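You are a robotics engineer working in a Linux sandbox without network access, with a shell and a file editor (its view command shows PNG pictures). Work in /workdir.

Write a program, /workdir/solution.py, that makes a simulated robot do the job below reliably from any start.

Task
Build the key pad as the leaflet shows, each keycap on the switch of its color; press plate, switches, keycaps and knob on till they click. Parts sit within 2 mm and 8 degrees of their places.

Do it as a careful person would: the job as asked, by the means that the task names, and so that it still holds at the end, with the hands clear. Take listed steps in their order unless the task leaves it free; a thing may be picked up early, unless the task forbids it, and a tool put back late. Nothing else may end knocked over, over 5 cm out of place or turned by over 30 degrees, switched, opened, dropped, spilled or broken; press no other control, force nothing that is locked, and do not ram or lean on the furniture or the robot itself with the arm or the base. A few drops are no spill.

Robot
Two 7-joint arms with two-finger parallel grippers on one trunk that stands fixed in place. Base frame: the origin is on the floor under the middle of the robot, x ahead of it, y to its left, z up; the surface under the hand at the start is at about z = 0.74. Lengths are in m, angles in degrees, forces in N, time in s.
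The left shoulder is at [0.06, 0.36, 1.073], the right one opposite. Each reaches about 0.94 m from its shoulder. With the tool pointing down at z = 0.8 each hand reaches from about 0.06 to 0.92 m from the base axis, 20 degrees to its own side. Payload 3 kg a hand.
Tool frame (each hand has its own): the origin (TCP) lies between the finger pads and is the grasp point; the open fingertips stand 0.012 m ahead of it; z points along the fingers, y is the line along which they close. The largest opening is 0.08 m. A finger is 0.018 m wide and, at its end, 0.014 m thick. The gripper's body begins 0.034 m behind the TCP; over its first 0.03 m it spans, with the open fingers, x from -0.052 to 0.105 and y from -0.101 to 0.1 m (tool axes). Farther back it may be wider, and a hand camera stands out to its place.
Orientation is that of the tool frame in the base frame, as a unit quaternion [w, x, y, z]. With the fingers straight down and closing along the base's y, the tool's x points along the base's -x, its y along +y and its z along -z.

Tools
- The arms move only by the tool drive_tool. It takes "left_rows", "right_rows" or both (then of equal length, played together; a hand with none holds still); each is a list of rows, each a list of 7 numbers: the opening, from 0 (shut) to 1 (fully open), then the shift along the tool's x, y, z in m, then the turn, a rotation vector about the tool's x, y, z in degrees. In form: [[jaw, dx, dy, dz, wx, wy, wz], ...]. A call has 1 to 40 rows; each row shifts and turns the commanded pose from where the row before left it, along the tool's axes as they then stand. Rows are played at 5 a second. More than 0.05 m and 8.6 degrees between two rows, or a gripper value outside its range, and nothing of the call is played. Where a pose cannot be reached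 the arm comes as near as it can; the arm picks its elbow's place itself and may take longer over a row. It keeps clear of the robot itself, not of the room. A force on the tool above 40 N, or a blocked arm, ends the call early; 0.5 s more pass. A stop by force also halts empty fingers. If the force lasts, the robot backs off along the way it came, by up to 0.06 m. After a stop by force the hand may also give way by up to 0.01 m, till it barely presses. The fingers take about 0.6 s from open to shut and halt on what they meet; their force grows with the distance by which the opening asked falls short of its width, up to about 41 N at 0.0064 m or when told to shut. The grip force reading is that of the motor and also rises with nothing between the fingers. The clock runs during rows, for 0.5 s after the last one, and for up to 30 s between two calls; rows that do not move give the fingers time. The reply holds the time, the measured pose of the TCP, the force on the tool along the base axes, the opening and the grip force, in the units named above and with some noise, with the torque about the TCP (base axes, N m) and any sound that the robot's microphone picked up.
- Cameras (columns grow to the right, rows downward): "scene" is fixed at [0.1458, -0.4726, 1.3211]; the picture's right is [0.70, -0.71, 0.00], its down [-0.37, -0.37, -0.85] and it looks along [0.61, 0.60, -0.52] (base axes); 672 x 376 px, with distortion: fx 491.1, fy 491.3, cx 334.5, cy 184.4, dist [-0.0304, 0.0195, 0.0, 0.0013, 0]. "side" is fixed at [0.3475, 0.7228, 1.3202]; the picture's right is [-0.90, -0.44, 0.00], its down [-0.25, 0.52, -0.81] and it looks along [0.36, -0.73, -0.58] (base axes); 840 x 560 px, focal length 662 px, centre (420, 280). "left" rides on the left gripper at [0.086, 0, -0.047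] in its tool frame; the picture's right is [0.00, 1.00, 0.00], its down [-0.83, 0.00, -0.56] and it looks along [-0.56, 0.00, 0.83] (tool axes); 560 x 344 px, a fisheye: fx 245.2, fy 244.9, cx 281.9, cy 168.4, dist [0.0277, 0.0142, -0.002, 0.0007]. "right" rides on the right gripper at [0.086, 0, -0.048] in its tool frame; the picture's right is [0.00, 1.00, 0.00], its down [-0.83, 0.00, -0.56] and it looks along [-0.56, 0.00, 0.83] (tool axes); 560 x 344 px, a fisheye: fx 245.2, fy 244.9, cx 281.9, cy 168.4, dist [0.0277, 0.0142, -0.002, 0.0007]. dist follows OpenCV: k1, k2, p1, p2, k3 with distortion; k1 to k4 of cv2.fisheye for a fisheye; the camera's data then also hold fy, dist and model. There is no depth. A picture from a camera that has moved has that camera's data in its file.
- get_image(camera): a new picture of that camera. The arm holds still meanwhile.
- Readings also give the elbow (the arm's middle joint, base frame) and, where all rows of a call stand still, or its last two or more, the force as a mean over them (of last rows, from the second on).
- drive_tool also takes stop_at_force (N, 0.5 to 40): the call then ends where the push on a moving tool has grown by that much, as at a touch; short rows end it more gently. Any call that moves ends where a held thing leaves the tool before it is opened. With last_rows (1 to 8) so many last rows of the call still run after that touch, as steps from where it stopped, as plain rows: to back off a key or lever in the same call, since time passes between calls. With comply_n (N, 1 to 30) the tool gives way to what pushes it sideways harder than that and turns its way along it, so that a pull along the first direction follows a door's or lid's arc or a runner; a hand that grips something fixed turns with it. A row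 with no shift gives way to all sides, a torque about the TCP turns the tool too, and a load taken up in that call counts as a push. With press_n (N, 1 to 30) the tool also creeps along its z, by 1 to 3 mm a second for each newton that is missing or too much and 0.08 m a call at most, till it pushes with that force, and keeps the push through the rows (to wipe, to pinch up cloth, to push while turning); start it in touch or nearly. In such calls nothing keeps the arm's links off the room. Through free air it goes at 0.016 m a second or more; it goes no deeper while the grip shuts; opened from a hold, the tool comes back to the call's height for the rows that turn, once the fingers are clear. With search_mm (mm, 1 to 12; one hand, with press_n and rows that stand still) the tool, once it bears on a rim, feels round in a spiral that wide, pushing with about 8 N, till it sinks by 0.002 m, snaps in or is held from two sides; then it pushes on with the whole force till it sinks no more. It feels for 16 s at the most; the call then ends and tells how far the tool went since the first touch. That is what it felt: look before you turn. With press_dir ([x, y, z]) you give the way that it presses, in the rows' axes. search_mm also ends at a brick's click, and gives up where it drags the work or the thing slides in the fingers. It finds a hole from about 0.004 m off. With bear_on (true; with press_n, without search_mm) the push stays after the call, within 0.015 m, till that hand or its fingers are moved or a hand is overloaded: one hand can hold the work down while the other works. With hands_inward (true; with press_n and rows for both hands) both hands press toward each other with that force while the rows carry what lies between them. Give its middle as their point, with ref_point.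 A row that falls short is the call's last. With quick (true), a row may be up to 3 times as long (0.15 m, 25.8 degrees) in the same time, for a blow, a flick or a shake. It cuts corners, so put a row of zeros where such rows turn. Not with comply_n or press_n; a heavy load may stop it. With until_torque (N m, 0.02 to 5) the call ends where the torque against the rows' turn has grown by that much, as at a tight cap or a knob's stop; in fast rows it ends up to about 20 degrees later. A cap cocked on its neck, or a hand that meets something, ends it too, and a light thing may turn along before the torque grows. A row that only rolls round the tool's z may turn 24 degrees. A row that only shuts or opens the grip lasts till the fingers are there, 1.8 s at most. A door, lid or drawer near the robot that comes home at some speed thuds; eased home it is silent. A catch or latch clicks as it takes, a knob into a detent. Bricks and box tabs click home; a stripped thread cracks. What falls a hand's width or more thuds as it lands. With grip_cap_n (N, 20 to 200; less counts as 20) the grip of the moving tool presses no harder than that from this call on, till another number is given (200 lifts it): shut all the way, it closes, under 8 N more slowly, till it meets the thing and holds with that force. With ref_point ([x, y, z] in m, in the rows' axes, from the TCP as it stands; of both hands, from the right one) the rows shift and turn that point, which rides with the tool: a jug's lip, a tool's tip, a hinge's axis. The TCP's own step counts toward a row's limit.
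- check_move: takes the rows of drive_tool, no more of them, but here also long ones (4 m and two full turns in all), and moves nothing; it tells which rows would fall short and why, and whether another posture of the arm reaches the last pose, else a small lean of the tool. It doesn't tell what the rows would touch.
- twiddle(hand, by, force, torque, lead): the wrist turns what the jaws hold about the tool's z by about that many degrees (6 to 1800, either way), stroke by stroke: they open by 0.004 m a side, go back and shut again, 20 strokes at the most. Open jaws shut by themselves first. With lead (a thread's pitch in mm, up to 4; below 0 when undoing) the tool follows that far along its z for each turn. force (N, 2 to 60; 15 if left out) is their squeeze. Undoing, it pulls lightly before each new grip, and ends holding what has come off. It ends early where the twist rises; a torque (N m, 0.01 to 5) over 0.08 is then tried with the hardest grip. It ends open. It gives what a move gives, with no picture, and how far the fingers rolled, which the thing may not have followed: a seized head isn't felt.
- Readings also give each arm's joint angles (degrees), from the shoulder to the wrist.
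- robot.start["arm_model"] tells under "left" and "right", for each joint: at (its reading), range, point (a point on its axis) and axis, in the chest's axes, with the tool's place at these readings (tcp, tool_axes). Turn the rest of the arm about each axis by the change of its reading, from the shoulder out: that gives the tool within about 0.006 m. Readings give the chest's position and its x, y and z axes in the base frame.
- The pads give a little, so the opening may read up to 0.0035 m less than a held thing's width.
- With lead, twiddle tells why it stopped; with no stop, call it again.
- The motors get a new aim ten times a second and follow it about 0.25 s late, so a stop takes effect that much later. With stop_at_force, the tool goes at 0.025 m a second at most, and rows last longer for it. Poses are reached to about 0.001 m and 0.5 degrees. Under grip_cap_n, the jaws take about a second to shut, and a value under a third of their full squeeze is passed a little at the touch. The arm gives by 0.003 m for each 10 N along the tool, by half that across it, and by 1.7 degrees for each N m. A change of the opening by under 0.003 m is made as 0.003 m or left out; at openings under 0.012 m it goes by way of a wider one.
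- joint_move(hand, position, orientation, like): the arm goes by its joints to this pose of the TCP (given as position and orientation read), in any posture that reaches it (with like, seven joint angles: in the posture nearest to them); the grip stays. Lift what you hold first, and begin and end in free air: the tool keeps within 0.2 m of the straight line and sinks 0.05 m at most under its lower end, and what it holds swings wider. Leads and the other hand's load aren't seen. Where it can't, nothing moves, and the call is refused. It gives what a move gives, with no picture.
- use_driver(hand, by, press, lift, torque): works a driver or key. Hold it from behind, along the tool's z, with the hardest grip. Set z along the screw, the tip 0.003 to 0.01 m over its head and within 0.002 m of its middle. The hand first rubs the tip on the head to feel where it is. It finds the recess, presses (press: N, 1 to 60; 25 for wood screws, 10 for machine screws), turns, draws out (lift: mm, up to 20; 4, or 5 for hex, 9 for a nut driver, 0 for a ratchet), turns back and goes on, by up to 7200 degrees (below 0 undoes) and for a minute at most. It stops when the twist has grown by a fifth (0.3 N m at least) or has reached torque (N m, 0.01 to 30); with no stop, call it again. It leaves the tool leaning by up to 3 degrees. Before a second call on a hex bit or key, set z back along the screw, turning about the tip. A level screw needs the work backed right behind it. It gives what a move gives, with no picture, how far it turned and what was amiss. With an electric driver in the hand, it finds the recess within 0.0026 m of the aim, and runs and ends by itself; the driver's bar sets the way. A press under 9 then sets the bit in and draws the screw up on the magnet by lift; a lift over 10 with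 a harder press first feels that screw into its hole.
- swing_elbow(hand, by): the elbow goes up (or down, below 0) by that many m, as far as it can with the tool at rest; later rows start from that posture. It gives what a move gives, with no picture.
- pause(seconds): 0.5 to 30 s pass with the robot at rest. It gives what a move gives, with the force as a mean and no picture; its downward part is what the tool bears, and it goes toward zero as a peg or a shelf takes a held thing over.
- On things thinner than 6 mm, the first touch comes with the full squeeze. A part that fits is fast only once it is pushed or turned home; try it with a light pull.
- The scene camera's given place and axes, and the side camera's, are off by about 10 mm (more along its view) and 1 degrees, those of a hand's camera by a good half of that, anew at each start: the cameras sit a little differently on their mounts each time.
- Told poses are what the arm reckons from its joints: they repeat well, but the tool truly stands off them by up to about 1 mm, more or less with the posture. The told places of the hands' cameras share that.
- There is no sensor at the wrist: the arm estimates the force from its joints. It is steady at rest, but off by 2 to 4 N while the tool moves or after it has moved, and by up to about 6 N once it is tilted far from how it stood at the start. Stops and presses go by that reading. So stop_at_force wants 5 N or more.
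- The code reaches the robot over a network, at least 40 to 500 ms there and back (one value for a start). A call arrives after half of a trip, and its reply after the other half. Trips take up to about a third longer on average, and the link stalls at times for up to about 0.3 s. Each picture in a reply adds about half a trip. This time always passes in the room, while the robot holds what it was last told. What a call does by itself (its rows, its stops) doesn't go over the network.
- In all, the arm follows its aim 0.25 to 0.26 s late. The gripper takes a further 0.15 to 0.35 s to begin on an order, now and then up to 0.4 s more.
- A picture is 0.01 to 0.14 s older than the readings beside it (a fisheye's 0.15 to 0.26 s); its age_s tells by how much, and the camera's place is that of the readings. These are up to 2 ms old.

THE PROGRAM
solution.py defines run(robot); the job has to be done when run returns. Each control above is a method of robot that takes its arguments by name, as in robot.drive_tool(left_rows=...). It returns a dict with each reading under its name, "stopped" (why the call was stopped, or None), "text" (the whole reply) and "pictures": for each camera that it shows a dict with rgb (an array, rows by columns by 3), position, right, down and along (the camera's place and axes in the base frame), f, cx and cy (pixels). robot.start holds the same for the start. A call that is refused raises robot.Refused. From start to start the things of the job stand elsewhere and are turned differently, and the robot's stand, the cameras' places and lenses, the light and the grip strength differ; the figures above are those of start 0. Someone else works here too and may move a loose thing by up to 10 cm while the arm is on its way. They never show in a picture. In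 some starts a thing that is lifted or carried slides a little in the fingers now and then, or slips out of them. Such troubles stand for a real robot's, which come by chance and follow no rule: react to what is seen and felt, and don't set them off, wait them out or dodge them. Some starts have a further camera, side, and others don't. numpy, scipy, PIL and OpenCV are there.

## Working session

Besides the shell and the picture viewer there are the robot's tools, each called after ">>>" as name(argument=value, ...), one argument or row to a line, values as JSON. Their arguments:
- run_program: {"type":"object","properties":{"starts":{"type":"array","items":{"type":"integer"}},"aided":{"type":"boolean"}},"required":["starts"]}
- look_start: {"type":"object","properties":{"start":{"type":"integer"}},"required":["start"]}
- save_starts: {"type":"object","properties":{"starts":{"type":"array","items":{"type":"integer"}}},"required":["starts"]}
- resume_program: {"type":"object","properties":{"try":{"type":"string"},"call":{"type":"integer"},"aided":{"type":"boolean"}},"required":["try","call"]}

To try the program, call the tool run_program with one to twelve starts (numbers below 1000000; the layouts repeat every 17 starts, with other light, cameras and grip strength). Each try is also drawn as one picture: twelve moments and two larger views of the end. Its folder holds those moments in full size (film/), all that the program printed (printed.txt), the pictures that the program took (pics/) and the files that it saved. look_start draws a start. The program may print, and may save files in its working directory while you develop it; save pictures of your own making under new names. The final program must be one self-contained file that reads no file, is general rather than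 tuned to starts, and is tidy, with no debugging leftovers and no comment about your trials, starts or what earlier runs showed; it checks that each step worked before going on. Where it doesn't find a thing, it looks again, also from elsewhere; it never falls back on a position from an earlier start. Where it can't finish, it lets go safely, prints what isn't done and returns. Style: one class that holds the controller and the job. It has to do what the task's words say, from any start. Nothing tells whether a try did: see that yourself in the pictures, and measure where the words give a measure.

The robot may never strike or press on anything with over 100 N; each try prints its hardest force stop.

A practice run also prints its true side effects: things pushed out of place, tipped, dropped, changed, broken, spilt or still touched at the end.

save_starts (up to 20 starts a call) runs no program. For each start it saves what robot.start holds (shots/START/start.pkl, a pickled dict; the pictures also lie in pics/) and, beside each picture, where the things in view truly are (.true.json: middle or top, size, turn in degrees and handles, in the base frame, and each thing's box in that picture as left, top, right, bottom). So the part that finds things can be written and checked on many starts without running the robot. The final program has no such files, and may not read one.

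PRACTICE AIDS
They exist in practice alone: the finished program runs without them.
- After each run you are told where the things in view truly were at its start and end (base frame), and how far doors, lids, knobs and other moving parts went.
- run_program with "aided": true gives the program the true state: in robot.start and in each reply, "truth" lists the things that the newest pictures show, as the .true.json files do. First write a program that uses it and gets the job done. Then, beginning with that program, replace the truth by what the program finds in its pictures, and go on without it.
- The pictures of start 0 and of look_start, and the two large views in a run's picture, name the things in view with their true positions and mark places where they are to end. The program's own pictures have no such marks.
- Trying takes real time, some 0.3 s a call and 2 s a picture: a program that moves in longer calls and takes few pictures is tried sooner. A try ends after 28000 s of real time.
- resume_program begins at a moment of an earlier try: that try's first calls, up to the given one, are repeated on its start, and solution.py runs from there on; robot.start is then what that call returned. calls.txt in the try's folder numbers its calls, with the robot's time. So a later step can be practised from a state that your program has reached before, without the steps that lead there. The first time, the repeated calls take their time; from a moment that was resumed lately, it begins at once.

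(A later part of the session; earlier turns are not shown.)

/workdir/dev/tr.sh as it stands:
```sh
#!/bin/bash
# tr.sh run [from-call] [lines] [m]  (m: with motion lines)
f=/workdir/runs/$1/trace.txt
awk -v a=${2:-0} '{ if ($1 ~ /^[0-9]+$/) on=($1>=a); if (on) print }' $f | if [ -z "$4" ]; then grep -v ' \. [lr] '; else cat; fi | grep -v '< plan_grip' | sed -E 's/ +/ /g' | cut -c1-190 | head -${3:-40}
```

```bash
cd /workdir; dev/tr.sh 077_start21 36 150 m | cut -c1-150
```

```text
 36 13 66 . r 3 [ 610.4 -405.1 796. ] F [-1.3 0.1 1.9] w65.9 
 38 14 68 . r 5 [ 610.2 -404.9 776.3] F [-0.2 0.4 2.2] w65.9 
 39 14 70 . r 7 [ 610.9 -404.8 764.5] F [-0.6 0.2 2.6] w65.9 
 40 14 73 . r 0 [ 610.9 -404.7 764.4] F [-0.6 0.2 2.7] w57.0 
 41 14 75 . r 5 [ 610.2 -404.7 788.4] F [ 0.4 1. -0.3] w57.0 
 42 14 76 . r 0 [ 610.2 -404.7 788.3] F [ 0.5 1.1 -0.2] w57.0 
 42 14 76 < pick None <board [0.18 0. 7.89] y180.0 t180.0 s0.00> (0.1s)
 42 14 76 > insert []
 42 14 76 > line_up []
 43 14 80 . r 18 [ 634.6 -325.4 833.4] F [-0.8 -1.4 0.1] w57.0 
 44 14 80 * swing_elbow right [ 22. 27. -18. 121. 15. 33. 0.] -> [ 22. 27. -18. 121. 15. 33. 0.] [-0.1 0. -0.1]
 45 14 83 . r 4 [ 633.2 -324.8 804.7] F [-0.4 -0.3 2.1] w57.0 
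 46 15 83 < match base <base [ 637.89 -224.4 738.84] y-7.8 t0.4 s0.90> (0.1s)
 47 15 86 . r 8 [ 639.4 -224.2 802.1] F [-2.2 -0.2 1.3] w57.0 
 48 16 86 < check_hold [<board [-1.09 -0.44 7.71] y179.7 t179.6 s0.00>, 0.9896] <board [-1.09 -0.44 7.71] y179.7 t179.6 s0.00> true [-0.46 1.25 6.9 ] 
 48 16 86 < track base True <base [ 637.72 -224.66 739.1 ] y-7.6 t0.4 s0.87> (0.0s)
 48 16 86 < line_up <tool [ 636.76 -224.21 766.81] y172.1 t179.7 s0.00> (0.2s)
 48 16 86 > feel_in [<tool [ 636.76 -224.21 766.81] y172.1 t179.7 s0.00>, False]
 49 16 88 . r 5 [ 635.9 -224.4 781.9] F [-0.7 0.3 1.3] w57.0 
 50 16 90 . r 1 [ 637. -224.7 781.6] F [-0.8 0.6 0.6] w57.0 
 51 16 93 . r 17 [ 637.1 -223.9 769.7] F [-1.1 -0.2 2.4] w57.0 stopped in row 15 (right hand): the force on the tool change
 52 16 96 . r 11 [ 636.9 -223.9 769.3] F [-0.8 -0.2 1.2] w57.0 
 53 16 98 . r 5 [ 636.9 -224. 766.5] F [-2.3 -1.3 6.8] w57.0 stopped in row 7 (right hand): the force on the tool changed
 53 16 98 < feel_in True (0.0s)
 54 16 100 . r 0 [ 636.9 -224. 766.5] F [-0.7 -0.6 2.3] w62.9 
 55 16 102 . r 5 [ 636.6 -224.7 794.3] F [-1.1 -0.2 -0.7] w62.9 
 55 16 102 > take [board]
 55 16 102 > locate [board, -7.633]
 56 16 104 . r 3 [ 643.8 -260. 844.1] F [-1.5 0.1 0.9] w79.9 
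 57 17 104 < match board <board [ 637.43 -225.14 758.8 ] y-7.6 t0.2 s1.00> (0.5s)
 58 17 106 . r 3 [ 651.3 -191.6 844. ] F [-1.7 -0.6 1.8] w79.9 
 59 18 106 < track board True <board [ 637.92 -225.03 758.29] y-7.7 t0.2 s0.99> (0.0s)
 59 18 106 < locate <board [ 637.92 -225.03 758.29] y-7.7 t0.2 s0.99> (0.6s)
 59 18 106 < is_seated board True (0.0s)
 59 18 106 > finish [board]
 59 18 106 > take [plate]
 59 18 106 > locate [plate, 89.04]
 60 18 110 . r 16 [ 739.8 -397.2 873.4] F [-1.1 0.5 1.1] w79.9 
 61 18 112 . r 2 [ 740.9 -396.1 842.8] F [-0.2 -0.2 0.2] w79.9 
 62 19 112 < match plate <plate [ 705.25 -406.22 758.17] y89.1 t0.1 s1.00> (0.3s)
 63 19 114 . r 4 [ 670.6 -395.8 843. ] F [-0.4 0.6 0.4] w79.9 
 64 20 114 < track plate True <plate [ 705.25 -406.26 758.12] y89.0 t0.1 s0.99> (0.0s)
 64 20 114 < locate <plate [ 705.25 -406.26 758.12] y89.0 t0.1 s0.99> (0.4s)
 64 20 114 < is_seated plate False (0.0s)
 64 20 114 > pick [plate, <grip right sq1 c0.5 o66.0 [ 705.25 -406.26 764.42] y89 l0>, [<>, <>]]
 65 20 116 . r 3 [ 704.5 -406.6 796.8] F [-0.5 0.4 1.7] w65.9 
 67 21 119 . r 5 [ 705.9 -407. 777.1] F [-0.6 -0.3 2.3] w65.9 
 68 21 120 . r 1 [ 704.9 -405.7 775.7] F [-0.3 -0.6 1.9] w65.9 
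 69 21 121 . r 1 [ 705.5 -406.6 777. ] F [-0.3 0. 2.1] w65.9 
 70 21 124 . r 7 [ 705.2 -406.5 763.7] F [-1.1 -0.6 2.8] w65.9 
 71 21 126 . r 0 [ 705.2 -406.6 763.8] F [-1. -0.6 2.8] w57.7 
 72 21 128 . r 5 [ 704.5 -406.8 787.1] F [-0.7 0.4 0.1] w57.7 
 73 21 129 . r 0 [ 704.5 -406.8 786.9] F [-0.6 0.5 0.3] w57.3 
 73 21 129 < pick None <plate [-0.36 -0. 5.68] y180.0 t179.7 s0.00> (0.1s)
 73 21 129 > insert []
 73 21 129 > line_up []
 74 21 134 . r 18 [ 635.1 -324.9 834.4] F [-0. -0.3 0.8] w57.3 
 75 21 134 * swing_elbow right [ 24. 28. -20. 121. 17. 34. -1.] -> [ 24. 28. -20. 121. 17. 34. -1.] [ 0. 0. -0.1]
 76 21 136 . r 4 [ 634.3 -325.5 804. ] F [-0.5 -1. 2. ] w57.3 
 77 22 136 < match base <base [ 638.15 -225.03 738.74] y-7.5 t0.3 s0.84> (0.1s)
 78 22 140 . r 8 [ 637.8 -225.1 805. ] F [-0.9 -2.1 1.5] w57.3 
 79 23 140 < check_hold [<plate [-1.52 -0.13 5.74] y-179.8 t179.6 s0.00>, 0.9821] <plate [-1.52 -0.13 5.74] y-179.8 t179.6 s0.00> true [-1.07 1.22 4. 
 79 23 140 < track base True <base [ 638.27 -224.93 738.64] y-7.6 t0.4 s0.81> (0.0s)
 79 23 140 < line_up <tool [ 636.62 -224.69 769.39] y172.5 t179.9 s0.00> (0.2s)
 79 23 140 > feel_in [<tool [ 636.62 -224.69 769.39] y172.5 t179.9 s0.00>, False]
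 80 23 142 . r 6 [ 636.7 -224.7 779.8] F [-1. 0.2 2.2] w57.3 
 81 23 144 . r 11 [ 636.2 -224.9 775.1] F [-0.7 -0.5 1.5] w57.3 stopped in row 8 (right hand): the force on the tool changed
 82 23 147 . r 11 [ 636.8 -225.2 773.7] F [-1.4 1.3 1.9] w57.3 
 83 23 149 . r 5 [ 636.9 -225. 772.3] F [-2.1 0.9 2.1] w57.3 stopped in row 6 (right hand): the force on the tool changed
 83 23 149 < feel_in True (0.0s)
 84 23 151 . r 0 [ 637. -225. 772.3] F [-2.1 0.9 2.3] w63.6 
 85 23 153 . r 5 [ 636.8 -224.8 800. ] F [-1.4 -0.8 -0.9] w63.6 
 85 23 153 > take [plate]
 85 23 153 > locate [plate, -7.723]
 86 23 154 . r 3 [ 642.9 -261.9 851.7] F [-0.4 0.5 -0.8] w79.5 
 87 24 154 < match plate <plate [ 638.7 -225.32 765.75] y-7.8 t1.9 s0.98> (0.3s)
 88 24 157 . r 4 [ 654.3 -191.4 850.8] F [-0.7 -0.5 0.6] w79.5 
 89 25 157 < track plate True <plate [ 638.47 -225.39 766.02] y-7.7 t1.6 s0.96> (0.0s)
 89 25 157 < locate <plate [ 638.47 -225.39 766.02] y-7.7 t1.6 s0.96> (0.3s)
 89 25 157 < is_seated plate False (0.0s)
 89 25 157 > pick [plate, <grip right sq1 c2.5 o66.0 [ 638.27 -225.37 773.32] y-8 l2>, [<>, <>]]
 90 25 159 . r 3 [ 638.5 -225.3 806.1] F [-0.3 -0.1 1.9] w65.5 
 92 26 161 . r 5 [ 638.5 -225.1 784.6] F [-0.4 -0.1 3. ] w65.5 
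 93 26 162 . r 1 [ 638.7 -225.3 785.7] F [-0.4 -0. 2.3] w65.5 
 94 26 165 . r 7 [ 638.4 -225.4 772.3] F [0.8 1.3 1.4] w65.5 
 95 26 167 . r 0 [ 638.4 -225.3 772.4] F [0.9 1.3 1.5] w57.7 
 96 26 169 . r 5 [ 638.1 -225.8 796.1] F [-1. 0.5 -1.8] w57.7 
 97 26 170 . r 0 [ 638.1 -225.8 796. ] F [-1. 0.5 -1.8] w57.3 
 97 26 170 < pick None <plate [ 0.11 -0. 6.37] y180.0 t180.0 s0.00> (0.1s)
 97 26 170 > insert []
 97 26 170 > line_up []
 98 26 173 . r 8 [ 634.3 -324.9 803.7] F [-0.2 0.6 -0. ] w57.3 
 99 27 173 < match base <base [ 642.2 -226.17 738.09] y-7.1 t0.6 s0.75> (0.1s)
 100 27 176 . r 8 [ 643.1 -226.5 804.8] F [-1.4 -1.9 0.7] w57.3 
 101 28 176 < check_hold [<plate [ 0.51 -0.47 6.02] y179.9 t179.7 s0.00>, 0.9633] <plate [ 0.51 -0.47 6.02] y179.9 t179.7 s0.00> true [1.11 0.32 3.82]
 101 28 176 < track base True <base [ 642.31 -226.32 738.18] y-7.5 t0.3 s0.65> (0.0s)
 101 28 176 < line_up <tool [ 642.89 -226.07 769.21] y172.4 t179.9 s0.00> (0.2s)
 101 28 176 > feel_in [<tool [ 642.89 -226.07 769.21] y172.4 t179.9 s0.00>, False]
 102 28 178 . r 6 [ 643.1 -226.7 779.5] F [-0.6 -0.5 1.3] w57.3 
 103 28 180 . r 1 [ 642.3 -226. 780.5] F [ 0.1 -0.6 0.9] w57.3 
 104 28 182 . r 12 [ 643.1 -225.5 776.7] F [-0.6 -0.2 2.5] w57.3 stopped in row 8 (right hand): the force on the tool changed
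 105 28 185 . r 11 [ 643.4 -226. 776.6] F [-0.6 -0.5 5.1] w57.3 
 106 28 186 . r 8 [ 643.2 -226. 776.6] F [-1.4 0.3 3.1] w57.3 stopped in row 4 (right hand): the force on the tool changed
 107 28 189 . r 11 [ 643.2 -226.2 776.5] F [-0.9 -0.9 4.5] w57.3 
 108 28 190 . r 8 [ 642.9 -226.2 776.5] F [-1.2 0.1 1.6] w57.3 stopped in row 3 (right hand): the force on the tool changed
 109 28 195 . r 19 [ 643.4 -226. 776.2] F [ 1.3 -0.7 3.8] w57.3 
 110 28 197 . r 8 [ 643.1 -226.1 776.2] F [-0.3 -0.8 2.5] w57.3 stopped in row 4 (right hand): the force on the tool changed
 111 28 201 . r 19 [ 643.1 -225.7 775.9] F [ 1.1 -0.9 4. ] w57.3 
 112 28 203 . r 7 [ 642.8 -225.8 775.9] F [ 0. -0.3 1.3] w57.3 stopped in row 4 (right hand): the force on the tool changed
 113 28 206 . r 11 [ 643.5 -226. 776.1] F [-0.3 -1.9 4.7] w57.3 
 114 28 207 . r 8 [ 643.2 -225.8 776. ] F [-0.8 -1.1 2.9] w57.3 stopped in row 4 (right hand): the force on the tool changed
 114 28 207 < feel_in False (0.1s)
 114 28 207 ! insert RuntimeError("the plate doesn't go in")
 114 28 207 > recover []
 115 28 209 . r 5 [ 643.1 -225.8 801.3] F [ 0.2 0. -1.6] w57.3 
 115 28 209 > insert []
 115 28 209 > line_up []
 116 28 212 . r 8 [ 664.8 -128.9 803.3] F [-1.3 -0.9 -0.3] w57.3 
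 117 29 212 < match base <base [ 642.06 -226.03 737.82] y-7.9 t0.2 s0.71> (0.1s)
 118 29 215 . r 8 [ 642.7 -225.4 803.9] F [-0.5 0.9 0.8] w57.3 
 119 30 215 < check_hold [<plate [0.12 0.17 5.66] y-179.8 t179.8 s0.00>, 0.9821] <plate [0.12 0.17 5.66] y-179.8 t179.8 s0.00> true [0.88 1.31 3.9 ] t
 119 30 215 < track base False <base [ 642.06 -226.03 737.82] y-7.9 t0.2 s0.71> (0.0s)
 120 30 218 . r 8 [ 638.6 -326.5 801.8] F [-0.7 1.3 0.4] w57.3 
 121 31 218 < match base <base [ 642.28 -226.31 738.19] y-7.3 t0.4 s0.74> (0.1s)
 122 31 221 . r 8 [ 641.8 -226.4 804.1] F [0.4 1. 0.7] w57.3 
 123 32 221 < check_hold [<plate [ 0.3 -0.16 5.25] y-179.9 t179.6 s0.00>, 0.9732] <plate [ 0.3 -0.16 5.25] y-179.9 t179.6 s0.00> true [0.81 0.32 4.11]
 123 32 221 < track base True <base [ 642.42 -226.27 738.13] y-7.5 t0.3 s0.66> (0.0s)
 123 32 221 < line_up <tool [ 642.8 -226.26 768.37] y172.6 t179.7 s0.00> (0.5s)
 123 32 221 > feel_in [<tool [ 642.8 -226.26 768.37] y172.6 t179.7 s0.00>, False]
 124 32 223 . r 6 [ 643. -226.8 779. ] F [-0.5 -0.1 1.3] w57.3 
 125 32 225 . r 11 [ 643.1 -226.8 776.2] F [-0.2 0.2 2. ] w57.3 stopped in row 7 (right hand): the force on the tool changed
 126 32 228 . r 11 [ 644.1 -227. 776. ] F [0.2 1. 3.7] w57.3 
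 127 32 230 . r 8 [ 643.6 -226.8 776. ] F [-1.1 1.8 0.9] w57.3 stopped in row 4 (right hand): the force on the tool changed
 128 32 233 . r 11 [ 643.6 -227. 775.8] F [-0.6 -1. 3.5] w57.3 
 129 32 234 . r 8 [ 643. -227. 775.7] F [-1.3 0. 0.7] w57.3 stopped in row 4 (right hand): the force on the tool changed
 130 32 239 . r 19 [ 643.5 -226.9 775.3] F [ 0.5 -1. 3.2] w57.3 
 131 32 240 . r 8 [ 643.2 -226.8 775.3] F [ 0. -0.3 1.2] w57.3 stopped in row 4 (right hand): the force on the tool changed
 132 32 245 . r 19 [ 643.6 -227.3 774.9] F [1. 0.3 3.9] w57.3 
 133 32 246 . r 7 [ 643.2 -227.3 774.9] F [-0.4 0.7 2.2] w57.3 stopped in row 4 (right hand): the force on the tool changed
 134 32 249 . r 11 [ 643.9 -227. 774.8] F [-0.3 -0.1 3.9] w57.3 
 135 32 250 . r 7 [ 643.6 -227. 774.8] F [-0.4 0.9 0.7] w57.3 stopped in row 4 (right hand): the force on the tool changed
 135 32 250 < feel_in False (0.1s)
 135 32 250 ! insert RuntimeError("the plate doesn't go in")
 135 32 250 > recover []
 136 32 252 . r 5 [ 643.7 -227. 799.8] F [-0.6 0.5 -1.8] w57.3 
 136 32 252 > insert []
 136 32 252 > line_up []
 137 32 255 . r 8 [ 639.4 -326.3 802.9] F [1.2 1.9 1.5] w57.3 
 138 33 255 < match base <base [ 642.19 -225.99 737.9 ] y-7.2 t0.5 s0.73> (0.1s)
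 139 33 258 . r 8 [ 641.8 -225.9 802.8] F [0.3 0.1 0.3] w57.3 
```

```bash
cd /workdir && ls && wc -l src/*.py && cat mk.sh
```

```text
__pycache__
dev
mk.sh
pics
runs
shots
solution.py
src
start0
v
   471 src/a_geom.py
    91 src/b_search.py
   171 src/c_parts.py
   154 src/d_space.py
   149 src/e_move.py
   233 src/f_look.py
   549 src/g_grasp.py
    94 src/h_job.py
     6 src/z_run.py
  1918 total
#!/bin/bash
# mk.sh [dev files]: builds solution.py from src (+ dev files)
cd /workdir; if [ $# -gt 0 ]; then cat src/[a-y]_*.py dev/logged.py "$@" > solution.py; else cat src/[a-z]_*.py > solution.py; fi; python3 -m py_compile solution.py && wc -l solution.py
grep -oE "^(def|class) \w+" solution.py | sort | uniq -d | sed 's/^/DUPLICATE: /'
```

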